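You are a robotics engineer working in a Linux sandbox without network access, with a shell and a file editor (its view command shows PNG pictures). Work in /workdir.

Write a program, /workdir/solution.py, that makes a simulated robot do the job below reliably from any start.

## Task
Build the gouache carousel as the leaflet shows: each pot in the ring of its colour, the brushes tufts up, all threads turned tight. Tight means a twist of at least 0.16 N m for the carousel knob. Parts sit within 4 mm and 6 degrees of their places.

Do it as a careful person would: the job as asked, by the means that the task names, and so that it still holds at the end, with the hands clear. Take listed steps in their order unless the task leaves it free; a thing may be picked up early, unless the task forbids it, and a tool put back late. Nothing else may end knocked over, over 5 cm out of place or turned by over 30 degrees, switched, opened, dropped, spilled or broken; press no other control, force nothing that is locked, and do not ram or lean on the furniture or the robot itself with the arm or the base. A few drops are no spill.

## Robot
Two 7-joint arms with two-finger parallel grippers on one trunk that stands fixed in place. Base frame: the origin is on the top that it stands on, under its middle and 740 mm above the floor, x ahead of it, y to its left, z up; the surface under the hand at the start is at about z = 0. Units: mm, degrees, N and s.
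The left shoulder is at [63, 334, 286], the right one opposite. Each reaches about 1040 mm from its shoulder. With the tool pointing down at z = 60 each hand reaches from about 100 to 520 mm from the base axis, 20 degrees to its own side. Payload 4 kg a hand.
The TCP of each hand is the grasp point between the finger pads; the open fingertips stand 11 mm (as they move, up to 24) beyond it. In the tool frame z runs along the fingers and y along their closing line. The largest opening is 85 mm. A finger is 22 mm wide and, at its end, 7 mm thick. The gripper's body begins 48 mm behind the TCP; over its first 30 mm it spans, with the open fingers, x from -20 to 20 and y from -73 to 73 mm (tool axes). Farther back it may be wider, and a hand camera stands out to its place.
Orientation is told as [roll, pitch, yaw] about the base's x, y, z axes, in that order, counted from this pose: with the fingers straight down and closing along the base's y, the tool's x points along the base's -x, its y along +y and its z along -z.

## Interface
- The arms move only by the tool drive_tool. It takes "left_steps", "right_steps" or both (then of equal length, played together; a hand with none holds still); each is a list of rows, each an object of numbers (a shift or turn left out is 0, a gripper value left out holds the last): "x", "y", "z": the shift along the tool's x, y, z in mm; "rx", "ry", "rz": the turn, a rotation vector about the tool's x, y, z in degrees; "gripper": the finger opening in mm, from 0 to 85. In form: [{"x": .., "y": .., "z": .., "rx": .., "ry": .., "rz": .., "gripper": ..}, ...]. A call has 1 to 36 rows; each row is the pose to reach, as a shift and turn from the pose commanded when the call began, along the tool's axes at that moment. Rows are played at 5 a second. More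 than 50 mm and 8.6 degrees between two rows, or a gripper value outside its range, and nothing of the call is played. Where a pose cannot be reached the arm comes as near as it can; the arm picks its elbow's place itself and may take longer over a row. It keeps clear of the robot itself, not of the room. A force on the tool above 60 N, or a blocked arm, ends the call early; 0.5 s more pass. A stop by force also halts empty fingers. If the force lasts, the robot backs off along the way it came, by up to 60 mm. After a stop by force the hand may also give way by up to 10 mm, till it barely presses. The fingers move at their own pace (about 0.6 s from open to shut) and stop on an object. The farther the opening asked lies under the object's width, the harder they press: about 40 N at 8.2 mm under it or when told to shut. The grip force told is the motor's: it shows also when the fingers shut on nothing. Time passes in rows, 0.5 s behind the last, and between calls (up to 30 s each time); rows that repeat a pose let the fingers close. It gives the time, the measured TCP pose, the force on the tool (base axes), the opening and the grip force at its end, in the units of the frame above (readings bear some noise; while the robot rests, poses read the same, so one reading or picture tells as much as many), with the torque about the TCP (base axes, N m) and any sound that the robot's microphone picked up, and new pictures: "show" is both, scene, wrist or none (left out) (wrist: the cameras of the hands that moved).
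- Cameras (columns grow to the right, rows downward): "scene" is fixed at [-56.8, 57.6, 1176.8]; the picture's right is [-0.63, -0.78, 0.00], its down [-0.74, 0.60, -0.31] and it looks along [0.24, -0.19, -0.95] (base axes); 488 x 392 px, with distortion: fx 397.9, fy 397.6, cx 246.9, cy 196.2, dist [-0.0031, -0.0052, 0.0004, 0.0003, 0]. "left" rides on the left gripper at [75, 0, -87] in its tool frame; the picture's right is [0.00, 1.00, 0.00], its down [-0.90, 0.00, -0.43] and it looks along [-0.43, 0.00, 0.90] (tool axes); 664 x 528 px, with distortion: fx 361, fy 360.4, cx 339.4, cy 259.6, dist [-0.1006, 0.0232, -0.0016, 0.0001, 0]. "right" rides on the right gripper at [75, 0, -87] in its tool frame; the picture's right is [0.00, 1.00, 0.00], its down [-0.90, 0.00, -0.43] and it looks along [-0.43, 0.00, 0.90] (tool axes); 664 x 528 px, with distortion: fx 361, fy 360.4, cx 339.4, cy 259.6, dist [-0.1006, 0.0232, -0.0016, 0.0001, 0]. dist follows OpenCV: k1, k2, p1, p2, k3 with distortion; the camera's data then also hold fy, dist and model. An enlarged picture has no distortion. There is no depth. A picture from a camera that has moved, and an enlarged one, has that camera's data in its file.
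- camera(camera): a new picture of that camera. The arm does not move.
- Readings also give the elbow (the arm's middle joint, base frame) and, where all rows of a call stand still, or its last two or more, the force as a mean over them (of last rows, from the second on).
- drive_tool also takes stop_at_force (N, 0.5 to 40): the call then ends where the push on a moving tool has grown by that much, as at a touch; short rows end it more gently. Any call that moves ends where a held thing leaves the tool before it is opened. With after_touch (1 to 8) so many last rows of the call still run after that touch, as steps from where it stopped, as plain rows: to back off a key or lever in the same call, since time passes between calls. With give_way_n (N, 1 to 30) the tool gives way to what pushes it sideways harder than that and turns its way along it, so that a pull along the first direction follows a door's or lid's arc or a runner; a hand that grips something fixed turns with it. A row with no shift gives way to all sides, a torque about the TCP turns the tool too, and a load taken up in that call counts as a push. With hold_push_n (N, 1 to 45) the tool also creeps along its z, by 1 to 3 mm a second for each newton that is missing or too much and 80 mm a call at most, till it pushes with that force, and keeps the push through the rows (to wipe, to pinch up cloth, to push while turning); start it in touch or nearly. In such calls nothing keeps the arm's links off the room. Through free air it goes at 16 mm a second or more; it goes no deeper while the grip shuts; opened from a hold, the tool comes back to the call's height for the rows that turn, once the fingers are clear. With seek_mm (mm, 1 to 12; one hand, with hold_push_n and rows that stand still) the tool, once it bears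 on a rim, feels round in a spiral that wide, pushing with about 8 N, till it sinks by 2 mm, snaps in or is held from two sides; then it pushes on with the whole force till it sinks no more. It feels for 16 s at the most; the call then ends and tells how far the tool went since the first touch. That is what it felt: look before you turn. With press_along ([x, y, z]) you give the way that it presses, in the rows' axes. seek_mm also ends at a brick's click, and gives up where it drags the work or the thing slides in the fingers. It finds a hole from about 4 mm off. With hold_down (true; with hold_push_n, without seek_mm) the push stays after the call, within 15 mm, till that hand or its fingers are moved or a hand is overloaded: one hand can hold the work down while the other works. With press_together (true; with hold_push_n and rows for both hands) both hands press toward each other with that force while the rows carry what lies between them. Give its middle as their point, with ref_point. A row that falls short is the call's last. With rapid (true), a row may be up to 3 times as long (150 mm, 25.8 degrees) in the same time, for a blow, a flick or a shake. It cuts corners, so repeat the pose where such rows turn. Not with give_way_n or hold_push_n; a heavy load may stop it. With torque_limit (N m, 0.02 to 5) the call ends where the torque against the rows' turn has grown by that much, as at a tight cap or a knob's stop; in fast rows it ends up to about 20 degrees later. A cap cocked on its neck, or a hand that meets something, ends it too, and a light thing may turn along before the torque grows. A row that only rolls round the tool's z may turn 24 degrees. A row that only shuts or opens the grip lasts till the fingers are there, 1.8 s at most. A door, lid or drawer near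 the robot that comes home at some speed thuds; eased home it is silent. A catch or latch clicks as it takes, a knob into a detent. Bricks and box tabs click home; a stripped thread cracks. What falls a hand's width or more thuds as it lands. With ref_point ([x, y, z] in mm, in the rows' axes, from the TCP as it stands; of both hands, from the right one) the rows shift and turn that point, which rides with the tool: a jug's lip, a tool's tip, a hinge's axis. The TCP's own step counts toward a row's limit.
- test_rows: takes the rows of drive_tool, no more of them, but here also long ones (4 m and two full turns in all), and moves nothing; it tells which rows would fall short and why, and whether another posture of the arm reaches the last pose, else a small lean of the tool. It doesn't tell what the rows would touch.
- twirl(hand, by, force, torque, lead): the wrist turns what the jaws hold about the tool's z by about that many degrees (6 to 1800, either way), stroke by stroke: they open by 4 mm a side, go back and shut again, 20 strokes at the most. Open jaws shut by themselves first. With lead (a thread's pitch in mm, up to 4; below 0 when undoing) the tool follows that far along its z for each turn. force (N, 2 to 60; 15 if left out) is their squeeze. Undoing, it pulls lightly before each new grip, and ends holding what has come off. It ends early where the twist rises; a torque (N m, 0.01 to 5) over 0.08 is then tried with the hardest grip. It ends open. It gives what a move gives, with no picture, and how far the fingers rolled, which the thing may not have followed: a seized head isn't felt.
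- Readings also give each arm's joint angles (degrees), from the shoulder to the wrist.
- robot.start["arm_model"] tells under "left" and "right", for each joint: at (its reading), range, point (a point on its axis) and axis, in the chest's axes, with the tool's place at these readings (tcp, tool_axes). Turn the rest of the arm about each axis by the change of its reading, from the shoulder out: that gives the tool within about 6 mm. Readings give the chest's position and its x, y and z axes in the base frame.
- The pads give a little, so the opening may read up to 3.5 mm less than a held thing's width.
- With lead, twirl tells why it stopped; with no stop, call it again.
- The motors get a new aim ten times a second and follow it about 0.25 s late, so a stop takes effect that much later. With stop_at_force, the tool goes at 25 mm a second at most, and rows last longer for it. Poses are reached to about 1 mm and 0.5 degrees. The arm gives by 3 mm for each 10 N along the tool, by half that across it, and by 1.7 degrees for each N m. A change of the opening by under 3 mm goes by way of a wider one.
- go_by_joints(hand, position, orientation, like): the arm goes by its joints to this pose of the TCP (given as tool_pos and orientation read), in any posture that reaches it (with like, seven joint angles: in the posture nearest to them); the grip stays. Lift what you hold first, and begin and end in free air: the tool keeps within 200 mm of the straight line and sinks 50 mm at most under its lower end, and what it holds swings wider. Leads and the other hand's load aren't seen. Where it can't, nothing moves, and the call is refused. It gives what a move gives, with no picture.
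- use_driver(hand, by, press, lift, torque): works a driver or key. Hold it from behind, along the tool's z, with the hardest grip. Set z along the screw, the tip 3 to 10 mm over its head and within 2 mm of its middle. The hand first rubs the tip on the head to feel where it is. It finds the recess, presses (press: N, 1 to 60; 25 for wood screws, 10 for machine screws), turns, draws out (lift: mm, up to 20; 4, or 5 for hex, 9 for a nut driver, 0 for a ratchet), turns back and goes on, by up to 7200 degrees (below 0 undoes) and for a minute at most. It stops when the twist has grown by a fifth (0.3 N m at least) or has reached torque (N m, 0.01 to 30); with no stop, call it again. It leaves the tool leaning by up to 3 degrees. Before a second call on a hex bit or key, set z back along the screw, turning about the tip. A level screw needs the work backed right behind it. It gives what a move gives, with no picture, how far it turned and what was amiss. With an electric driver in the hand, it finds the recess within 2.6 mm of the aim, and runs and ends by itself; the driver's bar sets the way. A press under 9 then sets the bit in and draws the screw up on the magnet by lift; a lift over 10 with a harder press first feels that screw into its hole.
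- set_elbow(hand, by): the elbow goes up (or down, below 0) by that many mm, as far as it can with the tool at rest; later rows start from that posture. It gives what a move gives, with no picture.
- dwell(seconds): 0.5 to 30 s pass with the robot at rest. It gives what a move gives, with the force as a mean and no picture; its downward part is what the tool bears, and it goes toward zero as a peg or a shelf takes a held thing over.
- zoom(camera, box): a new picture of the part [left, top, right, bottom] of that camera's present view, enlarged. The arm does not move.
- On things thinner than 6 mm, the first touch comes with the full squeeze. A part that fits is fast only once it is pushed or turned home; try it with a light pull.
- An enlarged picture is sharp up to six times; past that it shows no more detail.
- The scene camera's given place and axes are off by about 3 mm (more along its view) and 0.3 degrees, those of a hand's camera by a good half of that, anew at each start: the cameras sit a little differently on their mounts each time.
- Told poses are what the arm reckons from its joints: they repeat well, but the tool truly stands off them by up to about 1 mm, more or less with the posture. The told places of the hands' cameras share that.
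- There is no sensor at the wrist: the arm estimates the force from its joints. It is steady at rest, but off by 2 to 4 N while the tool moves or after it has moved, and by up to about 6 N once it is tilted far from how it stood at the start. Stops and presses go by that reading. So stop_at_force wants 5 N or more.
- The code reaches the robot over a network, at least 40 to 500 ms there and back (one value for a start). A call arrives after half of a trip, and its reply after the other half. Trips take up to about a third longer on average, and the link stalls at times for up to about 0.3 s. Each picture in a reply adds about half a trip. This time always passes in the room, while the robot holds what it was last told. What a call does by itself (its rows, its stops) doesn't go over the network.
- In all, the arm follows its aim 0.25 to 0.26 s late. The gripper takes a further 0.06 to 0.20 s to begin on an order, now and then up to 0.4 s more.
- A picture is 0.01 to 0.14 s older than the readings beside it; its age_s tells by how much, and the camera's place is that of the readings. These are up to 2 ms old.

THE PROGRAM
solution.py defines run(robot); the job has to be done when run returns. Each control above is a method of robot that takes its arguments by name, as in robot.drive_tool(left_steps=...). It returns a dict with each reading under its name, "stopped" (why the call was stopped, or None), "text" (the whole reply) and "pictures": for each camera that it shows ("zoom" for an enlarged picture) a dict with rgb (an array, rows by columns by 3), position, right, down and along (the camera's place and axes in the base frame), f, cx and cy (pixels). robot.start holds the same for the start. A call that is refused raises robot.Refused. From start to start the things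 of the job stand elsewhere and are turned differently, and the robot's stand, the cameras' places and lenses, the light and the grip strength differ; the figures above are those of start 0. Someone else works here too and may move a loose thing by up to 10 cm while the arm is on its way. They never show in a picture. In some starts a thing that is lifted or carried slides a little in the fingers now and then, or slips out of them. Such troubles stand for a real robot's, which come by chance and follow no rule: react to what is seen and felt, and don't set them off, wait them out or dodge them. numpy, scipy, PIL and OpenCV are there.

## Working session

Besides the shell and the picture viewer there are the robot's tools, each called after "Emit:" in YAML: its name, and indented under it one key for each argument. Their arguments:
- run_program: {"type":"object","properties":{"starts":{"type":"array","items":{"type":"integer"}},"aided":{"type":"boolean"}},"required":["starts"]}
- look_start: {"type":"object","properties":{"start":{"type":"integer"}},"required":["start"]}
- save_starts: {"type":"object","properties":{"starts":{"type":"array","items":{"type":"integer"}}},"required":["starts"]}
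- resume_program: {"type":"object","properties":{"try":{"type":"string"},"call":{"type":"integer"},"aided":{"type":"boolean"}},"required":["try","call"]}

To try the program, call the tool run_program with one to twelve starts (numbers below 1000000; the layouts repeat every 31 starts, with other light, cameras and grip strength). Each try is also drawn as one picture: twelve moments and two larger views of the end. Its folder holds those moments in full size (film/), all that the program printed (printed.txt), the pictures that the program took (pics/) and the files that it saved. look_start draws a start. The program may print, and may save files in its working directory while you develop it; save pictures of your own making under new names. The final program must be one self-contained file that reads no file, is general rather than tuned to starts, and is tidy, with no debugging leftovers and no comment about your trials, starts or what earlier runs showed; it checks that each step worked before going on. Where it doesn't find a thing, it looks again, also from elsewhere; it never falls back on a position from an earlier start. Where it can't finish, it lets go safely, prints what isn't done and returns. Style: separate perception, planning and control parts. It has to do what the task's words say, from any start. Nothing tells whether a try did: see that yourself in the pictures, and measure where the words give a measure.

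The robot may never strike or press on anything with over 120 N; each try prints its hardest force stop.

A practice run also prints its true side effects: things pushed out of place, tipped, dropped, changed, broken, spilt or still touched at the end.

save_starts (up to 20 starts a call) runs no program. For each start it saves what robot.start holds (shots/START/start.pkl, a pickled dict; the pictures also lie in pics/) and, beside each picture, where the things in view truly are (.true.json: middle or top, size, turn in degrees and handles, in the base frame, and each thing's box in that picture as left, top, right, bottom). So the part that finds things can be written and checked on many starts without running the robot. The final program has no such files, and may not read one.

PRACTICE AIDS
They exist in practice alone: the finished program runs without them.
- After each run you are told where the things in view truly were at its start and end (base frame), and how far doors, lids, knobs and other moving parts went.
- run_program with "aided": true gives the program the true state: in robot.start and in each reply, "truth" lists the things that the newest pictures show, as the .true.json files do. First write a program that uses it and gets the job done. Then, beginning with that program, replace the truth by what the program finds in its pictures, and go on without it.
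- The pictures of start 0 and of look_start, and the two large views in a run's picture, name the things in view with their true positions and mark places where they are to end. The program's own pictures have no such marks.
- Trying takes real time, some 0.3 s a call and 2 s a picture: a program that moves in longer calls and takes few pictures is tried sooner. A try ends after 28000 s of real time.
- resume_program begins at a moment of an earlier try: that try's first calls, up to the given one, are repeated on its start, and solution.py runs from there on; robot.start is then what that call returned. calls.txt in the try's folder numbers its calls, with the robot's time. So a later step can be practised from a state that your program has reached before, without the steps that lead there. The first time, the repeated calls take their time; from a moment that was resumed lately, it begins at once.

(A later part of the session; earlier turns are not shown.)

```bash
cd /workdir && sed -n 1,300p src/3_planning.py
```

```text
# =============================================================================
# Planning
# =============================================================================


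class Kinematics:
    """One arm's joints. Planned postures keep the elbow up, with the third joint at zero."""

    def __init__(self, start, side):
        model = start["arm_model"][side]
        chest = Pose(start["chest position"], np.array(start["chest axes"]).T)
        self.limits = np.array(model["range"], float)
        self.points = chest.apply(model["point"])
        self.axes = unit(np.array(model["axis"]) @ chest.R.T)
        self.tool = chest @ Pose(model["tcp"], np.array(model["tool_axes"]).T)
        self.tool, self.points, self.axes = self.forward(-np.array(model["at"]))
        self.signs = np.sign(self.axes.sum(1))
        self.shoulder = np.append(self.points[0, :2], self.points[1, 2])
        self.upper, self.fore, self.wrist = np.diff([*self.points[[1, 3, 5], 2], self.tool.p[2]])

    def forward(self, joints):
        """The tool's pose and each joint's place and axis, for a stack of postures."""
        joints = np.asarray(joints, float)
        stack = joints.shape[:-1]
        frame = Pose(np.zeros(stack + (3,)), np.broadcast_to(np.eye(3), stack + (3, 3)))
        points, axes = [], []
        for i, (point, axis) in enumerate(zip(self.points, self.axes)):
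            points.append(frame.apply(point))
            axes.append(frame.R @ axis)
            R = turn(axis, joints[..., i])
            frame = frame @ Pose(point - R @ point, R)
        return frame @ self.tool, np.stack(points, -2), np.stack(axes, -2)

    def inverse(self, pose):
        """Postures for a stack of poses, and the degrees that each has to spare."""
        reach = pose.p - self.wrist * pose.axis - self.shoulder
        span = np.linalg.norm(reach, axis=-1)
        cosine = (span ** 2 - self.upper ** 2 - self.fore ** 2) / (2 * self.upper * self.fore)
        bend = np.arccos(np.clip(cosine, -1, 1))
        lean = np.degrees(np.arctan2(np.hypot(reach[..., 0], reach[..., 1]), reach[..., 2])
                          - np.arctan2(self.fore * np.sin(bend), self.upper + self.fore * np.cos(bend)))
        swivel, bend = azimuth(reach), np.degrees(bend)
        forearm = turn(UP, swivel) @ turn(Y, lean + bend)
        rest = np.swapaxes(forearm, -1, -2) @ pose.R @ self.tool.R.T
        pitch = np.degrees(np.arccos(np.clip(rest[..., 2, 2], -1, 1)))
        roll = np.degrees(np.arctan2(rest[..., 2, 1], -rest[..., 2, 0]))
        joints = self.signs * np.stack([swivel, lean, 0 * lean, bend, azimuth(rest[..., 2]), pitch, roll], -1)
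        spare = np.minimum(joints - self.limits[:, 0], self.limits[:, 1] - joints)
        spare = np.minimum((spare - [40, 10, 0, 0, 20, 0, 5]).min(-1), np.minimum(pitch - 12, bend - 18))
        return joints, spare

    def link_balls(self, points):
        """Balls along the upper arm and the forearm, from the joints' places."""
        shoulder, elbow, wrist = (points[..., i, None, :] for i in (1, 3, 5))
        upper = shoulder + np.linspace(0.4, 1, 6)[:, None] * (elbow - shoulder)
        fore = elbow + np.linspace(0.2, 1, 6)[:, None] * (wrist - elbow)
        return np.concatenate([upper, fore], -2), np.array([50] * 5 + [58] + [46] * 5 + [50], float)


def capsule_distance(points, capsules):
    """The distance of points to the nearest capsule (rows of two ends and a radius)."""
    if not len(capsules):
        return np.full(points.shape[:-1], np.inf)
    capsules = np.asarray(capsules, float)
    start, along = capsules[:, :3], capsules[:, 3:6] - capsules[:, :3]
    length2 = np.maximum((along ** 2).sum(1), 1e-6)
    ahead = points @ along.T - (start * along).sum(1)
    share = np.clip(ahead / length2, 0, 1)
    square = (points ** 2).sum(-1)[..., None] - 2 * points @ start.T + (start ** 2).sum(1)
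    return (np.sqrt(np.maximum(square - 2 * share * ahead + share ** 2 * length2, 0)) - capsules[:, 6]).min(-1)


def cylinder_distance(points, cylinders):
    """The distance of points to the nearest standing cylinder (rows of x, y, radius, top)."""
    if not len(cylinders):
        return np.full(points.shape[:-1], np.inf)
    cylinders = np.asarray(cylinders, float)
    out = np.hypot(points[..., :1] - cylinders[:, 0], points[..., 1:2] - cylinders[:, 1]) - cylinders[:, 2]
    over = points[..., 2:] - cylinders[:, 3]
    return (np.hypot(np.maximum(out, 0), np.maximum(over, 0)) + np.minimum(np.maximum(out, over), 0)).min(-1)


def capsule_balls(capsules):
    """Balls (x, y, z, radius) strung along capsules."""
    return np.array([(*at, c[6]) for c in np.asarray(capsules, float)
                     for at in np.linspace(c[:3], c[3:6], 2 + int(2 * np.linalg.norm(c[3:6] - c[:3]) / c[6]))])


class Room:
    """All that a hand can run into: table, walls, leaflet, parts and the robot itself."""

    MAST = [(0, 0, 0, 0, 0, 40, 52), (-115, 0, 98, 52, 0, 98, 34),
            (-5, 0, 105, -165, 0, 760, 27), (-120, -40, 830, -120, 40, 830, 90)]
    FURNITURE_GAP, ROBOT_GAP, ARM_GAP = 12.0, 6.0, 12.0

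    def __init__(self, hands, world):
        self.hands, self.world = hands, world
        # Until the walls and the leaflet have been seen, they are taken to be close.
        self.far_wall = max(680.0, max(hand.pose.p[0] for hand in hands) + 120)
        self.left_wall = max(470.0, max(hand.pose.p[1] for hand in hands) + 120)
        self.leaflet = None
        self.fixed = list(self.MAST)
        for x, y, z in (hand.arm.shoulder for hand in hands):
            self.fixed += [(x, y, 0, x, y, 140, 48), (x, y, 210, x, y, z, 58)]

    def arm_capsules(self, hand, joints=None):
        """The moving links of an arm, with its gripper."""
        tool, points, _ = hand.arm.forward(hand.joints if joints is None else joints)
        spread = hand.opening / 2 + 7
        parts = [([0, 0, -300], [0, 0, -120], 42), ([0, -45, -65], [0, 45, -65], 32),
                 ([-42, 0, -100], [80, 0, -100], 24), ([60, -28, -150], [60, 28, -150], 22)]
        parts += [([0, side * spread, -35], [0, side * spread, 12], 14) for side in (-1, 1)]
        if hand.load is not None:
            thing, hold = hand.load
            parts.append((hold.p, hold.apply(thing.height * UP), thing.radius))
        return [(*points[1], *points[3], 54), (*points[3], *points[5], 48)] + [
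            (*tool.apply(a), *tool.apply(b), radius) for a, b, radius in parts]

    def leaflet_balls(self):
        if self.leaflet is None:
            return np.zeros((0, 4))
        front, right, left = self.leaflet
        return np.array([(front + share * LEAFLET_DEPTH + 8, y, share * LEAFLET_HEIGHT - 4, 20)
                         for share in np.linspace(0.06, 0.96, 12) for y in np.linspace(right + 25, left - 25, 17)])

    def blockers(self, hand):
        """Balls for all that can hide the table from a hand's camera, apart from the parts."""
        own = hand_balls(hand.opening)
        own = own[(own[:, 2] > -100) & (own[:, 0] < 45)] + [0, 0, 0, 1.5]
        capsules = self.fixed + self.arm_capsules(hand.partner) + self.arm_capsules(hand)[:1]
        return np.vstack([placed(own, hand.pose), capsule_balls(capsules), self.leaflet_balls()])

    def leaflet_distance(self, points):
        if self.leaflet is None:
            return np.full(points.shape[:-1], np.inf)
        front, right, left = self.leaflet
        face = unit([-LEAFLET_HEIGHT, 0, LEAFLET_DEPTH])
        return np.maximum.reduce([(points - front * X) @ face, points[..., 2] - LEAFLET_HEIGHT,
                                  right - points[..., 1], points[..., 1] - left])

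    def furniture_distance(self, points):
        return np.minimum.reduce([self.far_wall - points[..., 0], self.left_wall - points[..., 1],
                                  self.leaflet_distance(points)])

    def part_solids(self, skip=()):
        """The parts as standing cylinders and, where they lie, as capsules."""
        cylinders, capsules = [], []
        for thing in self.world.known():
            if thing in skip:
                continue
            for x, y, radius, low, high in SOLIDS[thing.kind]:
                foot, top = thing.pose.apply([[x, y, low], [x, y, high]])
                if abs(thing.pose.axis[2]) > 0.99:
                    cylinders.append((top[0], top[1], radius, max(top[2], foot[2])))
                else:
                    inset = min(0.5 * radius, (high - low) / 2) * thing.pose.axis
                    capsules.append((*(foot + inset), *(top - inset), 1.1 * radius))
        return np.reshape(cylinders, (-1, 4)), np.reshape(capsules, (-1, 7))

    def part_distance(self, points, skip=()):
        cylinders, capsules = self.part_solids(skip)
        out = np.full(points.shape[:-1], 200.0)
        low = points[..., 2] < max(cylinders[:, 3].max(initial=0), capsules[:, [2, 5]].max(initial=0)) + 110
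        out[low] = np.minimum(cylinder_distance(points[low], cylinders), capsule_distance(points[low], capsules))
        return out

    def body(self, hand, joints, opening, load):
        """Centres and radii of the balls of an arm and its load, for a stack of postures."""
        tool, points, _ = hand.arm.forward(joints)
        balls = hand_balls(opening)
        if load is not None:
            balls = np.vstack([placed(load[0].balls(), load[1]), balls])
        links, link_radii = hand.arm.link_balls(points)
        return np.concatenate([tool.apply(balls[:, :3]), links], -2), np.concatenate([balls[:, 3], link_radii])

    def clearance(self, hand, joints, opening, load=None, skip=(), alone=False, reaching=False):
        """The least gap round the arm for a stack of postures; load is (thing, pose in the hand).

        Alone, the other arm is taken to make way. Reaching, the fingers may come down to the table."""
        centres, radii = self.body(hand, joints, opening, load)
        gaps = [self.furniture_distance(centres) - self.FURNITURE_GAP, self.part_distance(centres, skip),
                capsule_distance(centres, self.fixed) - self.ROBOT_GAP,
                centres[..., 2] + (np.where(radii < 5, 20, -3) if reaching else 0)]
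        shoulder = hand.partner.arm.shoulder
        other = [(*shoulder, *(shoulder + 170 * UP), 60)] if alone else self.arm_capsules(hand.partner)
        gaps.append(capsule_distance(centres, other) - self.ARM_GAP)
        return (np.minimum.reduce(gaps) - radii).min(-1)

    def in_sight(self, hand, eyes, targets):
        """Whether neither the robot nor the leaflet stands between each eye and its target."""
        share = np.linspace(0.05, 0.95, 19)[:, None]
        points = eyes[..., None, :] + share * (targets - eyes)[..., None, :]
        gap = np.minimum(self.leaflet_distance(points), capsule_distance(points, self.fixed))
        return (gap - 24 * share[:, 0]).min(-1) > 0


class Paths:
    """Chooses postures, paths and viewpoints in a room."""

    TRAVEL_GAP = 12.0

    def __init__(self, room):
        self.room = room
        self.random = np.random.default_rng(0)

    def rate(self, hand, stages, opening, **how):
        """For stacks of poses that the tool passes in turn: the last postures and the least gaps.

        The gap is minus infinity where a joint would come too near its limit."""
        joints, spare = (np.array(a) for a in zip(*(hand.arm.inverse(poses) for poses in stages)))
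        steady = np.abs(np.diff(joints, axis=0)).max((0, 2), initial=0) < 45
        usable = np.flatnonzero((spare.min(0) > 3) & steady)
        gap = np.full(joints.shape[1], -np.inf)
        gap[usable] = np.inf
        for stage in joints:
            usable = usable[gap[usable] > 0]
            for chunk in np.array_split(usable, len(usable) // 60 + 1) if len(usable) else ():
                gap[chunk] = np.minimum(gap[chunk], self.room.clearance(hand, stage[chunk], opening, **how))
        return joints[-1], gap

    def route(self, hand, goal, alone=False):
        """Postures that lead the arm to the goal posture by free straight joint moves."""
        def gaps(postures):
            return self.room.clearance(hand, np.asarray(postures), hand.opening, hand.load, alone=alone)

        start = hand.joints
        start_gap, goal_gap = gaps([start, goal])
        if goal_gap < 0:
            raise NoWay("the goal is not free")

        def free(a, b):
            postures = np.linspace(a, b, 3 + int(np.abs(b - a).max() / 2.0))
            need = np.full(len(postures), self.TRAVEL_GAP)
            for end, gap in ((start, start_gap), (goal, goal_gap)):
                need = np.minimum(need, gap - 1 + 0.5 * np.maximum(np.abs(postures - end).max(1) - 4, 0))
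            return all((gaps(postures[part]) >= need[part]).all() for part in (np.s_[::5], np.s_[:]))

        def lifted(posture, rise):
            joints, spare = hand.arm.inverse(hand.arm.forward(posture)[0].raised(rise))
            return joints if spare > 1 and np.abs(joints - posture).max() < 70 else posture

        def routes():
            yield [goal]
            for rise in (25, 50, 90, 150, 230):
                first, last = lifted(start, rise), lifted(goal, rise)
                yield [lifted((start + goal) / 2, rise), goal]
                yield [first, goal]
                yield [last, goal]
                yield [first, last, goal]
            for attempt in range(400):
                rise = self.random.choice([40, 90, 160])
                spread = np.array([25, 15, 0, 20, 25, 25, 50]) * (0.4 + attempt / 300)
                via = start + self.random.uniform(0.2, 0.8) * (goal - start) + self.random.normal(0, 1, 7) * spread
                via, spare = hand.arm.inverse(hand.arm.forward(via)[0])
                if spare > 3 and gaps([via])[0] > self.TRAVEL_GAP:
                    yield [via, goal]
                    yield [lifted(start, rise), via, lifted(goal, rise), goal]

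        for route in routes():
            legs = [(a, b) for a, b in zip([start] + route, route) if b is goal or np.abs(b - a).max() > 0.5]
            if all(free(a, b) for a, b in legs):
                return [posture for a, b in legs for posture in self.hops(hand, a, b)]
        raise NoWay("no free path")

    def hops(self, hand, a, b):
        """Splits a joint move until the tool stays near the chord of each piece."""
        places = hand.arm.forward(np.linspace(a, b, 15))[0].p
        stray = capsule_distance(places, [(*places[0], *places[-1], 0)]).max()
        sink = min(places[0, 2], places[-1, 2]) - places[:, 2].min()
        if stray < 130 and sink < 30 and np.abs(b - a).max() < 170:
            return [b]
        return self.hops(hand, a, (a + b) / 2) + self.hops(hand, (a + b) / 2, b)

    def rests(self, hand, postures, margin):
        """Postures, nearest first, in which this arm keeps clear of the other one's given postures.

        The list is None if it is clear of them where it stands."""
        other = hand.partner
        swept = np.vstack([np.linspace(a, b, 2 + int(np.abs(b - a).max() / 8)) for a, b in zip(postures, postures[1:])])
        centres, radii = self.room.body(other, swept, other.opening, other.load)

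        def clear(joints):
            return (capsule_distance(centres, self.room.arm_capsules(hand, joints)) - radii).min() > margin

        if clear(hand.joints):
            return None
        bearing, reach, level = (a.ravel() for a in np.meshgrid(np.arange(-75, 76, 15.0), [270, 380, 520], [330, 450, 560]))
        poses = Pose(hand.arm.shoulder * [1, 1, 0] + reach[:, None] * heading(bearing) + level[:, None] * UP,
                     tool_axes(bearing, 10.0))
        joints, gap = self.rate(hand, [poses], hand.opening, load=hand.load)
        joints = joints[gap > 25]
        joints = joints[np.argsort(np.abs(joints - hand.joints)[:, :6].sum(1))]
        return list(itertools.islice(filter(clear, joints), 4))

    def viewpoints(self, hand, target, distance, slants=(0, 12, 25, 38), shun=(), alone=True):
        """Tool poses from which the hand's camera sees the target, as (cost, hand, pose), best first.

        The slant is that of the line of sight, which should not come from near the eyes to be shunned."""
        yaw, slant, far = (a.ravel() for a in np.meshgrid(
            np.arange(0, 360, 20.0), sorted({s * sign for s in slants for sign in (-1, 1)}), [1.0, 1.25, 0.85]))
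```

```bash
cd /workdir && sed -n 300,560p src/3_planning.py
```

```text
            np.arange(0, 360, 20.0), sorted({s * sign for s in slants for sign in (-1, 1)}), [1.0, 1.25, 0.85]))
        aim = CAMERA_SLANT - 11.0
        axes = tool_axes(yaw, aim + slant)
        sight = axes @ turn(Y, -aim)[:, 2]
        eyes = target - (far * distance)[:, None] * sight
        poses = Pose(eyes - axes @ CAMERA_MOUNT.p, axes)
        joints, gap = self.rate(hand, [poses], hand.opening, load=hand.load, alone=alone)
        cost = np.abs(slant) + 60 * np.abs(far - 1) + 0.3 * np.abs(joints - hand.joints).max(1)
        for eye in shun:
            cost += 4 * np.maximum(30 - angle_between(eye - target, -sight), 0)
        good = np.flatnonzero((gap > self.TRAVEL_GAP + 6) & self.room.in_sight(hand, eyes, target))
        return [(cost[i], hand, poses[i]) for i in good[np.argsort(cost[good])]]

    def calibration_poses(self, hand, centre):
        """Poses over the centre at two heights, with the hand turned one way and the other way round."""
        yaws = np.arange(0, 360, 15.0)
        high, low = (Pose(np.tile(centre + level * UP, (len(yaws), 1)), tool_axes(yaws)) for level in (290.0, 135.0))
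        joints, gap = self.rate(hand, [high, low], hand.opening, alone=True)
        half = len(yaws) // 2
        roll = np.abs(joints[:, 6])
        cost = np.where(np.minimum(gap, np.roll(gap, half)) > self.TRAVEL_GAP,
                        np.maximum(roll, np.roll(roll, half)) + 0.2 * np.abs(joints[:, 6] - hand.joints[6]), np.inf)
        if not np.isfinite(cost.min()):
            raise NoWay(f"the {hand.side} hand does not get over the base")
        first = cost.argmin()
        second = (first + half) % len(yaws)
        return [high[first], low[first], low[second], high[second]]


# A way to hold a part. The lean is the tool's tilt when the part is upright; the pads
# take it by its axis at the station, which lies off their middle and back from their tips.
Grip = namedtuple("Grip", "cost lean station off back")
# One pick and place: the tool's poses at both ends, the part's pose at the goal, the openings.
Transfer = namedtuple("Transfer", "cost hand thing pick opening place release goal seat")


class Transfers:
    """Chooses the hand, the grip and the turn of the wrist that bring a part to a goal."""

    STATIONS = {"pot": [34.0], "cup": [32.0], "knob": [28.0], "bearing": [9.0], "wheel": [44.0], "brush": [88.0, 70.0]}
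    BITES = [(0, 0, 12), (3, 0, 7.5), (8, 0, 5), (12, 5, 5), (12, -5, 5), (20, 8, 2.5), (20, -8, 2.5)]
    LOOK_RISE, NEAR_RISE = 105.0, 36.0

    def __init__(self, room, paths):
        self.room, self.paths, self.world = room, paths, room.world
        self.failed = []

    @staticmethod
    def width(thing):
        return 2 * (HUB_RADIUS if thing.kind == "wheel" else thing.radius)

    @staticmethod
    def hover_rise(thing, seat):
        """How high above its goal a part is held for the last look."""
        if seat is None:
            return 60.0
        return {"bearing": 100.0, "wheel": 85.0, "knob": 55.0, "brush": 62.0}.get(thing.kind, 70.0)

    def mouth(self, thing, seat):
        """How high above its goal a part can first touch its seat."""
        if seat is None:
            return 6.0
        if seat in SEATS:
            return SEATS[seat][2] - WHEEL_FLOOR
        return SPINDLE_TOP - self.goal(thing, seat).p[2]

    def goal(self, thing, seat):
        """Where a part is let go; the bearing ring slides the last bit, since the spindle would meet the palm."""
        return self.world.seat_pose(seat).raised(6.0 if thing.kind == "bearing" else 0.0)

    def hold(self, thing, grip):
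        """The part's pose in the hand."""
        axes = tool_axes(0.0, grip.lean).T
        at = np.array([grip.off, 0, finger_reach(self.width(thing)) - grip.back])
        return Pose(at - grip.station * axes[:, 2], axes)

    def grips(self, thing, leans):
        """The grips in which the part keeps clear of the hand's body, cheapest first."""
        body = hand_balls(self.width(thing))
        body = body[body[:, 3] > 5]
        bites = [(0, 0, 18)] if thing.kind == "wheel" else self.BITES
        out = []
        for lean, (rank, station), (cost, off, back) in itertools.product(
                leans, enumerate(self.STATIONS[thing.kind]), bites):
            ideal = 60 if thing.kind == "brush" else 0
            grip = Grip(cost + 0.6 * abs(abs(lean) - ideal) + 6 * rank, lean, station, off, back)
            balls = placed(thing.balls(), self.hold(thing, grip))
            if (np.linalg.norm(balls[:, None, :3] - body[:, :3], axis=2) - balls[:, 3:] - body[:, 3]).min() > 3:
                out.append(grip)
        return sorted(out)

    @staticmethod
    def frames(pose):
        """The frames of a round part at this pose whose y, the fingers' closing line, is about level."""
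        slant = angle_between(pose.axis, UP)
        if slant < 12 or slant > 168:
            axes = turn(UP, azimuth(pose.R[:, 1]) - 90 + np.arange(0, 360, 10.0)) @ turn(Y, 180 * round(slant / 180))
        else:
            axes = turn(UP, azimuth(pose.axis)) @ turn(Y, slant) @ turn(UP, np.add.outer([0, 180], [0, -12, 12, -24, 24]).ravel())
        return Pose(np.tile(pose.p, (len(axes), 1)), axes)

    def reaches(self, hand, thing, pose, hold, rises, picking):
        """The tool's poses for the part at this pose, with the cost and opening of each that is free."""
        tools = self.frames(pose) @ hold.inverse()
        width = self.width(thing)
        floor = RACK_PLATE + 1.5 if thing.kind == "brush" and pose.p[2] > BRUSH_ON_RACK - 2 else 1.0
        costs, openings = np.full(len(tools.p), np.inf), np.zeros(len(tools.p))
        stages = [tools.raised(rise) for rise in rises]
        if thing.kind == "brush" and not picking and pose.axis[2] > 0.9:
            stages.insert(1, tools.shifted(-45 * tools.axis))
        for margin, extra in ((13, 0), (8, 8)) if picking else ((7, 0),):
            corners = tools.apply([(x * FINGER_WIDTH / 2, y * ((width + margin) / 2 + 7), finger_reach(width))
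                                   for x in (-1, 1) for y in (-1, 1)])
            tried = np.flatnonzero((corners[..., 2].min(1) > floor) & (tools.axis[:, 2] < 0.05))
            if not len(tried) or costs.min() < 25:
                continue
            joints, gap = self.paths.rate(hand, [stage[tried] for stage in stages], width + margin,
                                          skip=(thing,), alone=True, reaching=True)
            cost = (extra + 4 * np.maximum(7 - gap, 0) + 0.5 * np.maximum(18 - gap, 0) + 25 * np.abs(tools.R[tried, 2, 1])
                    + 0.05 * np.abs(joints[:, 6]) + 0.03 * np.abs(joints - hand.joints).max(1))
            better = (gap > 1.2) & (cost < costs[tried])
            costs[tried[better]], openings[tried[better]] = cost[better], width + margin
        free = np.isfinite(costs)
        return tools[free], costs[free], openings[free]

    def leans(self, thing, seat):
        if thing.kind == "wheel" or seat == "on the thread":
            return [0]
        if thing.kind == "brush":
            return [-65, -55, -45, 52, 60, 70, 80, 90] + [-90, -110, 110, 130] * (seat is None)
        if not thing.upright:
            return range(-150, 151, 15)
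        return [0, 12, -12, 24, -24, 36, -36, 48, -48]

    def plan(self, thing, goal, seat, hands=None, turn_cost=None):
        """The cheapest single transfer to the goal pose, or None."""
        best = None
        hover = self.hover_rise(thing, seat)
        for grip in self.grips(thing, self.leans(thing, seat)):
            if best is not None and grip.cost + 8 > best.cost:
                break
            hold = self.hold(thing, grip)
            for hand in hands or self.room.hands:
                picks, pick_costs, openings = self.reaches(
                    hand, thing, thing.pose, hold, (0, self.NEAR_RISE, 70, self.LOOK_RISE), True)
                if not len(pick_costs):
                    continue
                places, place_costs, releases = self.reaches(hand, thing, goal, hold, (0, hover / 2, hover), False)
                if not len(place_costs):
                    continue
                rolls = [hand.arm.inverse(tools)[0][:, 6] for tools in (picks, places)]
                costs = grip.cost + pick_costs[:, None] + place_costs + 0.04 * np.abs(rolls[0][:, None] - rolls[1])
                for old in self.failed:
                    if old.hand is hand and np.linalg.norm(old.pick.p - thing.middle) < 100:
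                        alike = Rotation.from_matrix(picks.R @ old.pick.R.T).magnitude() < 0.6
                        costs += (12 + 25 * alike)[:, None]
                if turn_cost is not None:
                    costs += turn_cost(azimuth(places.R[:, :, 1]) - azimuth(picks.R[:, :, 1])[:, None])
                i, j = np.unravel_index(costs.argmin(), costs.shape)
                if best is None or costs[i, j] < best.cost:
                    best = Transfer(costs[i, j], hand, thing, picks[i], openings[i], places[j], releases[j], goal, seat)
        return best

    def choose(self, things, seats):
        """The best transfer of one of the things to one of the seats, or else one that prepares for it."""
        options = []
        for thing, seat in itertools.product(things, seats):
            yaw = azimuth(thing.pose.R[:, 0])
            turn_cost = (lambda by: 0.15 * angle_between(heading(yaw + by), X)) if thing.kind == "wheel" else None
            options.append(self.plan(thing, self.goal(thing, seat), seat, turn_cost=turn_cost))
        options = [option for option in options if option is not None]
        if options:
            return min(options, key=lambda option: option.cost)
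        return self.plan_aside(things[0], self.goal(things[0], seats[0]), seats[0])

    def follow(self, transfer, pick, before):
        """The pick pose after a new look at the thing, which was thought to be at the pose before."""
        hand, thing = transfer.hand, transfer.thing
        moved = Pose(thing.pose.p, swing(before.axis, thing.pose.axis)) @ Pose(-before.p) @ pick
        if np.linalg.norm(moved.p - pick.p) > 15 or angle_between(before.axis, thing.pose.axis) > 8:
            raise Trouble(f"the {thing.name} has moved")
        stages = [moved.raised(rise)[None] for rise in (self.NEAR_RISE, 0)]
        if self.paths.rate(hand, stages, transfer.opening, skip=(thing,), alone=True, reaching=True)[1][0] < 0.3:
            raise Trouble(f"there is no room for the fingers round the {thing.name}")
        return moved

    @staticmethod
    def expected_hold(thing, tool):
        """The part's pose in the hand once the fingers have shut on it and drawn it to their middle."""
        hold = tool.inverse() @ thing.pose
        if thing.kind != "wheel":
            across = unit(np.cross(Y, hold.axis))
            hold = Pose(hold.p, np.column_stack([across, Y, np.cross(across, Y)]))
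        return Pose(hold.p * [1, 0, 1], hold.R)

    def placement(self, hand, goal, seat, near):
        """The tool's pose, like the one given, that brings the held thing to the goal, and the opening to let go."""
        thing, hold = hand.load
        now = near @ hold
        hover = self.hover_rise(thing, seat)
        tools, costs, releases = self.reaches(hand, thing, Pose(goal.p, swing(now.axis, goal.axis) @ now.R),
                                              hold, (0, hover / 2, hover), False)
        if not len(costs):
            raise NoWay(f"there is no room to put the {thing.name} down")
        turns = Rotation.from_matrix(tools.R @ near.R.T).magnitude()
        best = (costs + np.minimum(np.degrees(turns), 10 + 0.2 * np.degrees(turns))).argmin()
        return tools[best], releases[best]

    def under_wheel(self):
        """The things that stand where the wheel is to go."""
        world = self.world
        return [thing for thing in world.known(but=world.wheel)
                if thing.seat is None and thing not in (world.base, world.rack)
                and (np.linalg.norm(placed(thing.balls(), thing.pose)[:, :2] - world.base.pose.p[:2], axis=1)
                     - thing.balls()[:, 3]).min() < WHEEL_RADIUS + 6]

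    def free_spots(self, thing, near):
        """Places on the table, out of everything's way and in easy reach, best first."""
        spots = Sheet((160, -650), (600, 700), 25.0).points.reshape(-1, 3).astype(float)
        size = thing.height / 2 + 10 if thing.kind == "brush" else thing.radius + 8
        gap = np.minimum.reduce([
            self.room.part_distance(spots + 3 * UP, (thing,)), self.room.furniture_distance(spots) - 50,
            capsule_distance(spots, self.room.fixed) - 40,
            np.linalg.norm(spots - self.world.base.pose.p, axis=1) - WHEEL_RADIUS - 10]) - size
        reach = np.min([np.abs(np.hypot(*(spots - hand.arm.shoulder)[:, :2].T) - 420) for hand in self.room.hands], 0)
        cost = np.linalg.norm((spots - near)[:, :2], axis=1) + 8 * np.maximum(35 - gap, 0) + 3 * np.maximum(reach - 100, 0)
        chosen = []
        for i in np.argsort(cost):
            if gap[i] > 10 and self.world.on_table(spots[i], size + 50) and all(
                    np.linalg.norm(spots[i] - other) > 90 for other in chosen):
                chosen.append(spots[i])
        return chosen

    @staticmethod
    def resting_poses(thing, spot):
        """Poses in which the part can be put down with its middle over the spot."""
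        poses = [] if thing.kind == "brush" else [Pose(spot)]
        if thing.kind == "brush" or (thing.pose is not None and thing.pose.axis[2] < -0.5):
            poses += [Pose(spot + thing.radius * UP - thing.height / 2 * axis, swing(UP, axis))
                      for axis in heading(np.arange(0, 360, 45.0))]
        return poses

    def plan_aside(self, thing, goal=None, seat=None):
        """A transfer to a free place on the table from which, if there is one, the goal can be reached."""
        start = thing.pose
        for spot in self.free_spots(thing, thing.middle)[:14]:
            for rest in self.resting_poses(thing, spot):
                first = self.plan(thing, rest, None)
                if first is None:
                    continue
                thing.pose = rest
                try:
                    if goal is None or self.plan(thing, goal, seat) is not None:
                        return first
                finally:
                    thing.pose = start
        raise NoWay(f"there is no way to move the {thing.name}")
```

```bash
cd /workdir && cat src/4_control.py src/5_job.py
```

```text
# =============================================================================
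# Control
# =============================================================================

REST_AXES = np.diag([-1.0, 1.0, -1.0])


class Hand:
    """One arm with its gripper and camera: its newest readings and its moves."""

    TOUCH = 6.0

    def __init__(self, robot, side):
        self.robot, self.side = robot, side
        self.arm = Kinematics(robot.start, side)
        self.mount = CAMERA_MOUNT
        self.load = None
        self.grip = 0.0
        self.partner = None
        self.read(robot.start)

    def read(self, reply):
        axes = Rotation.from_euler("xyz", reply[f"{self.side}_orientation"], degrees=True).as_matrix()
        self.pose = Pose(reply[f"{self.side}_tool_pos"], axes @ REST_AXES)
        self.joints = np.array(reply[f"{self.side}_joint angles"], float)
        self.opening = float(np.clip(reply[f"{self.side}_grip_width"], 0, FULL_OPENING))
        self.squeezing = reply[f"{self.side}_grip_force"] > 5
        self.force = np.array(reply[f"{self.side}_force"], float)
        self.torque = np.array(reply[f"{self.side}_ft_torque"], float)

    @property
    def carried(self):
        """The held thing where it is now."""
        thing, hold = self.load
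        return thing.at(self.pose @ hold)

    def call(self, control, **arguments):
        try:
            reply = getattr(self.robot, control)(**arguments)
        except self.robot.Refused as refusal:
            raise NoWay(f"{control} was refused: {refusal}") from refusal
        self.read(reply)
        self.partner.read(reply)
        if self.load is not None and self.opening < self.grip - 3:
            thing = self.load[0]
            thing.last_seen, self.load = self.carried.middle, None
            raise Slipped(f"the {thing.name} slipped out of the fingers")
        return reply

    def drive(self, rows, **options):
        return self.call("drive_tool", **{f"{self.side}_steps": rows}, **options)

    def rows_to(self, pose, step):
        shift = self.pose.R.T @ (pose.p - self.pose.p)
        twist = Rotation.from_matrix(self.pose.R.T @ pose.R).as_rotvec(degrees=True)
        count = max(1, math.ceil(max(np.linalg.norm(shift) / step, np.linalg.norm(twist) / 7)))
        rows = [dict(zip(("x", "y", "z", "rx", "ry", "rz"), (np.r_[shift, twist] * share).tolist()))
                for share in np.linspace(0, 1, min(count, 34) + 1)[1:]]
        return rows + rows[-1:]

    def move(self, pose, step=25.0):
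        """Moves the tool straight through free air."""
        stopped = self.drive(self.rows_to(pose, step))["stopped"]
        if stopped or np.linalg.norm(self.pose.p - pose.p) > 4:
            raise Trouble(f"the {self.side} hand stopped short: {stopped}")

    def feel(self, pose, step=5.0):
        """Moves the tool straight and slowly till it touches something; gives how far short it stopped."""
        way = unit(pose.p - self.pose.p)
        self.drive(self.rows_to(pose, step), stop_at_force=self.TOUCH)
        return (pose.p - self.pose.p) @ way

    def seek(self):
        """Feels for the opening under the held thing, in a spiral."""
        self.drive([{"z": 0.0}] * 2, hold_push_n=8.0, seek_mm=5.0, press_along=(self.pose.R.T @ -UP).tolist())

    def hop(self, joints, pose=None):
        """One straight joint move to the posture, whose tool pose may be given exactly."""
        pose = pose or self.arm.forward(joints)[0]
        angles = Rotation.from_matrix(pose.R @ REST_AXES.T).as_euler("xyz", degrees=True)
        stopped = self.call("go_by_joints", hand=self.side, position=pose.p.tolist(),
                            orientation=angles.tolist(), like=joints.tolist())["stopped"]
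        if stopped:
            raise Trouble(f"the {self.side} arm stopped short: {stopped}")

    def set_opening(self, opening):
        if abs(opening - self.opening) > 0.5:
            self.drive([{"gripper": float(np.clip(opening, 0, FULL_OPENING))}] * 2)

    def take(self, thing, width):
        """Shuts the fingers on a thing of this width, which the hand then holds."""
        self.drive([{"gripper": max(width - 10.0, 0.0)}] * 3)
        if not width - 5 < self.opening < width + 2.5:
            raise Trouble(f"the fingers shut to {self.opening:.0f} mm on the {thing.name}")
        self.load, self.grip = (thing, Transfers.expected_hold(thing, self.pose)), self.opening
        thing.lose()

    def let_go(self, opening):
        thing = self.load[0]
        thing.pose, self.load = self.carried.pose, None
        self.set_opening(opening)

    def picture(self):
        return self.drive([{"z": 0.0}], show="wrist")["pictures"][self.side]


class Arms:
    """Takes the hands through the room, each arm keeping out of the other's way."""

    def __init__(self, robot, world):
        self.left, self.right = self.hands = [Hand(robot, side) for side in ("left", "right")]
        self.left.partner, self.right.partner = self.right, self.left
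        self.room = Room(self.hands, world)
        self.paths = Paths(self.room)

    def make_way(self, hand, postures):
        """Moves the other arm aside if it is near any of these postures of the hand's arm."""
        other = hand.partner
        for margin in (60.0, 30.0, Room.ARM_GAP):
            rests = self.paths.rests(other, postures, margin)
            if rests is None:
                return
            for rest in rests:
                try:
                    route = self.paths.route(other, rest)
                except NoWay:
                    continue
                for posture in route:
                    other.hop(posture)
                return
        raise NoWay(f"the {other.side} arm cannot make way")

    def travel(self, hand, pose, then=()):
        """Takes the tool to the pose, with room to go on to the further poses."""
        goal, spare = hand.arm.inverse(pose)
        if spare < 0:
            raise NoWay(f"the {hand.side} arm does not reach there")
        route = self.paths.route(hand, goal, alone=True)
        self.make_way(hand, [hand.joints, *route, *(hand.arm.inverse(further)[0] for further in then)])
        for posture in route[:-1]:
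            hand.hop(posture)
        hand.hop(goal, pose)

    def look(self, hand):
        picture = hand.picture()
        return View(picture, hand.pose, hand.mount, self.room.blockers(hand))

    def look_at(self, target, distance, shun=()):
        """A view of the target by whichever empty hand gets it best."""
        options = [option for hand in self.hands if hand.load is None
                   for option in self.paths.viewpoints(hand, target, distance, shun=shun)[:3]]
        for _, hand, pose in sorted(options, key=lambda option: option[0]):
            try:
                self.travel(hand, pose)
            except NoWay:
                continue
            return self.look(hand)
        raise NoWay("no camera gets a view of that place")
# =============================================================================
# The job
# =============================================================================


class Scout:
    """Takes the pictures from which the room and the parts become known."""

    # Side, then bearing and reach from that shoulder, height, tilt, and whether a picture is taken.
    SURVEY = [("left", 5, 340, 350, -8, True), ("left", 5, 390, 370, 25, True),
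              ("right", -50, 330, 350, -8, True), ("right", 0, 340, 350, -8, True), ("right", 0, 390, 370, 25, True),
              ("right", 40, 470, 370, 22, True), ("right", 55, 360, 350, -12, True), ("right", -20, 330, 350, 0, False),
              ("left", -50, 370, 350, -10, True), ("left", -35, 470, 370, 22, True)]

    def __init__(self, arms, world):
        self.arms, self.world, self.room = arms, world, arms.room
        self.first_views = []

    def survey(self):
        """Looks over the whole table from high up, and finds the furniture and the parts."""
        for hand in self.arms.hands:
            hand.move(hand.pose.raised(max(0.0, 350 - hand.pose.p[2])))
        for side, bearing, reach, level, tilt, pictured in self.SURVEY:
            hand = getattr(self.arms, side)
            place = hand.arm.shoulder * [1, 1, 0] + reach * heading(bearing) + level * UP
            self.arms.travel(hand, Pose(place, tool_axes(bearing, tilt)))
            if pictured:
                self.first_views.append(self.arms.look(hand))
        room = self.room
        room.far_wall, room.left_wall, room.leaflet = find_furniture(self.first_views)
        corner = np.array([room.far_wall, room.left_wall])
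        self.world.table = np.array([corner - [TABLE_DEPTH, TABLE_LENGTH], corner])
        for view in self.first_views:
            view.cover(room.leaflet_balls())
        self.world.update(self.first_views)

    def search(self, thing):
        """Looks at the places where a thing may be, likeliest first, until it is found."""
        if thing.pose is not None:
            return
        sheet = Sheet(*self.world.table, 25.0)
        places = sheet.points + 20 * UP
        chance = np.where(self.room.leaflet_distance(places) > 0, 1.0, 0.0)
        if thing.last_seen is None:
            for view in self.first_views:
                chance *= 1 - 0.97 * view.covers(places)
        else:
            chance *= 0.01 + np.exp(-np.linalg.norm((places - thing.last_seen)[..., :2], axis=-1) / 80)
        eyes = []
        for _ in range(20):
            target = places[np.unravel_index(cv2.GaussianBlur(chance, (0, 0), 1.5).argmax(), chance.shape)]
            try:
                view = self.arms.look_at(target, 300.0, shun=eyes)
            except NoWay:
                chance *= np.where(np.linalg.norm(places - target, axis=-1) < 90, 0.05, 1.0)
                continue
            self.world.update([view], target)
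            if thing.pose is not None:
                return
            eyes.append(view.pose.p)
            chance *= 1 - 0.8 * view.covers(places)
        raise Trouble(f"the {thing.name} was not found")

    def calibrate(self, hand):
        """Finds how the camera sits on the hand, from views of the base at two heights and two turns."""
        base = self.world.base
        views = []
        for pose in self.arms.paths.calibration_poses(hand, base.pose.p):
            self.arms.travel(hand, pose)
            views.append(self.arms.look(hand))
        guess = base.at(base.pose)
        support = fit(views, guess, [6, 6, 0, 0, 0, 0], others=self.world.known(but=base),
                      reaches=(6, 4, 2.5, 1.2, 0.8, 0.6), mount_spread=[1.5, 1.5, 3, 0.25, 0.25, 0.25])
        if support < 0.4:
            base.lose()
            raise Trouble("the base was not seen clearly")
        base.pose, hand.mount = guess.pose, views[0].tool.inverse() @ views[0].pose
        self.world.update(views, base.pose.p)


class Builder:
    """Builds the carousel, part by part."""

    ATTEMPTS = 8

    def __init__(self, robot):
        self.world = World()
        self.arms = Arms(robot, self.world)
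        self.room = self.arms.room
        self.scout = Scout(self.arms, self.world)
        self.transfers = Transfers(self.room, self.arms.paths)

    def build(self):
        world = self.world
        self.scout.survey()
        for hand in self.arms.hands:
            self.persist(self.prepare, hand)
        for thing in world.parts:
            self.scout.search(thing)
        self.persist(self.install, [world.bearing], ["under the wheel"])
        self.persist(self.mount_wheel)
        self.persist(self.install, [world.knob], ["on the thread"])
        for _ in world.cups:
            self.persist(self.install, world.cups, CUP_SEATS)
        for pot in world.pots:
            self.persist(self.install, [pot], [pot.paint])
        for tube in (TUBES[1], TUBES[0], TUBES[2]):
            self.persist(self.install, world.brushes, [tube])

    def persist(self, step, *arguments):
        """Tries a step until it tells that it is done."""
        for _ in range(self.ATTEMPTS):
            try:
                if step(*arguments):
                    return
            except Trouble as trouble:
                print(f"Trouble: {trouble}")
                self.recover()
        raise Trouble("a step failed again and again")

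    def prepare(self, hand):
        self.scout.search(self.world.base)
        self.scout.calibrate(hand)
        return True

    def recover(self):
        """Gets both hands empty and up."""
        for hand in self.arms.hands:
            if hand.load is None and hand.squeezing:
                hand.set_opening(hand.opening + 13)
            for _ in range(3):
                if self.room.clearance(hand, hand.joints[None], hand.opening, hand.load)[0] < 20:
                    hand.move(hand.pose.raised(35.0))
            if hand.load is not None:
                self.put_down(hand)

    def put_down(self, hand):
        """Puts the held thing on a free place of the table."""
        thing = hand.load[0]
        for spot in self.transfers.free_spots(thing, thing.last_seen)[:14]:
            for rest in self.transfers.resting_poses(hand.carried, spot):
                try:
                    return self.place(hand, rest, None, hand.pose)
                except NoWay:
                    continue
        raise NoWay(f"there is no place to put the {thing.name} down")

    def mount_wheel(self):
        world = self.world
        for thing in self.transfers.under_wheel():
            self.carry(self.transfers.plan_aside(thing))
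            return False
        return self.install([world.wheel], ["on the bearing"])

    def install(self, things, seats):
        """Brings one of the things to one of the seats, or a step nearer; tells whether it is in."""
        things = [thing for thing in things if thing.seat is None]
        seats = [seat for seat in seats if all(part.seat != seat for part in self.world.parts)]
        for thing in things:
            self.scout.search(thing)
        transfer = self.transfers.choose(things, seats)
        self.carry(transfer)
        return transfer.seat is not None

    def carry(self, transfer):
        print(f"The {transfer.hand.side} hand takes the {transfer.thing.name} to: {transfer.seat or 'a free place'}")
        self.transfers.failed.append(transfer)
        self.pick(transfer)
        self.place(transfer.hand, transfer.goal, transfer.seat, transfer.place)
        self.transfers.failed.clear()

    def pick(self, transfer):
        hand, thing, pick = transfer.hand, transfer.thing, transfer.pick
        rises = (Transfers.LOOK_RISE, Transfers.NEAR_RISE)
        hand.set_opening(transfer.opening)
        self.arms.travel(hand, pick.raised(rises[0]), then=[pick])
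        for rise in rises:
            if rise != rises[0]:
                hand.move(pick.raised(rise))
            before = thing.pose
            self.world.refine(self.arms.look(hand), thing, whole=rise == rises[0])
            pick = self.transfers.follow(transfer, pick, before)
        if hand.feel(pick) > 2.5:
            raise Trouble(f"the fingers met something on their way to the {thing.name}")
        hand.take(thing, self.transfers.width(thing))
        hand.move(hand.pose.raised(Transfers.NEAR_RISE), step=12.0)
        self.measure_hold(hand, self.arms.look(hand))
        hand.move(pick.raised(Transfers.LOOK_RISE))

    def measure_hold(self, hand, view):
        thing, hold = hand.load
        hold, support = fit_in_hand(view, thing, hold)
        if support < 0.3:
            raise Trouble(f"the {thing.name} was not seen clearly in the hand")
        hand.load = (thing, hold)

    def place(self, hand, goal, seat, tool):
        thing = hand.load[0]
        hover, mouth = Transfers.hover_rise(thing, seat), self.transfers.mouth(thing, seat)
        tool, release = self.transfers.placement(hand, goal, seat, tool)
        self.arms.travel(hand, tool.raised(hover), then=[tool])
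        for attempt in range(3):
            for rise in (mouth + 12, mouth + 3):
                view = self.arms.look(hand)
                self.measure_hold(hand, view)
                if seat is not None:
                    if thing.kind != "wheel":
                        self.world.track(view, [hand.carried])
                    goal = self.transfers.goal(thing, seat)
                tool, release = self.transfers.placement(hand, goal, seat, tool)
                hand.move(tool.raised(rise), step=15.0)
            short = hand.feel(tool, step=2.0)
            if thing.kind == "knob" and seat is not None:
                return self.screw(hand, tool)
            if short < 2.5:
                break
            print(f"Trouble: the {thing.name} stopped {short:.1f} mm short of its place")
            hand.move(tool.raised(mouth + 15), step=10.0)
        else:
            raise Trouble(f"the {thing.name} does not go into its place")
        hand.let_go(release)
        thing.seat = seat
        if thing.kind != "wheel":
            thing.pose = goal
        self.world.reseat()
        if thing.kind == "brush" and seat is not None:
            hand.move(hand.pose.shifted(-45 * hand.pose.axis), step=15.0)
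        else:
            hand.move(hand.pose.raised(hover), step=15.0)
        if seat is not None:
            view = self.arms.look(hand)
            self.world.track(view)
            self.world.check_seated(view, thing)

    def screw(self, hand, tool):
        knob = hand.load[0]
        hand.load = None
        for _ in range(4):
            reply = hand.call("twirl", hand=hand.side, by=1800.0, force=20.0, torque=0.24, lead=1.25)
            print(reply["text"])
            if reply["stopped"] or hand.pose.p[2] < tool.p[2] - 2:
                break
        knob.seat, knob.pose = "on the thread", self.world.seat_pose("on the thread")
        hand.move(hand.pose.raised(55.0))
        view = self.arms.look(hand)
        self.world.track(view)
        self.world.check_seated(view, knob)


def run(robot):
    builder = Builder(robot)
    try:
        builder.build()
    except Trouble as trouble:
        print(f"Not done: {trouble}")
```

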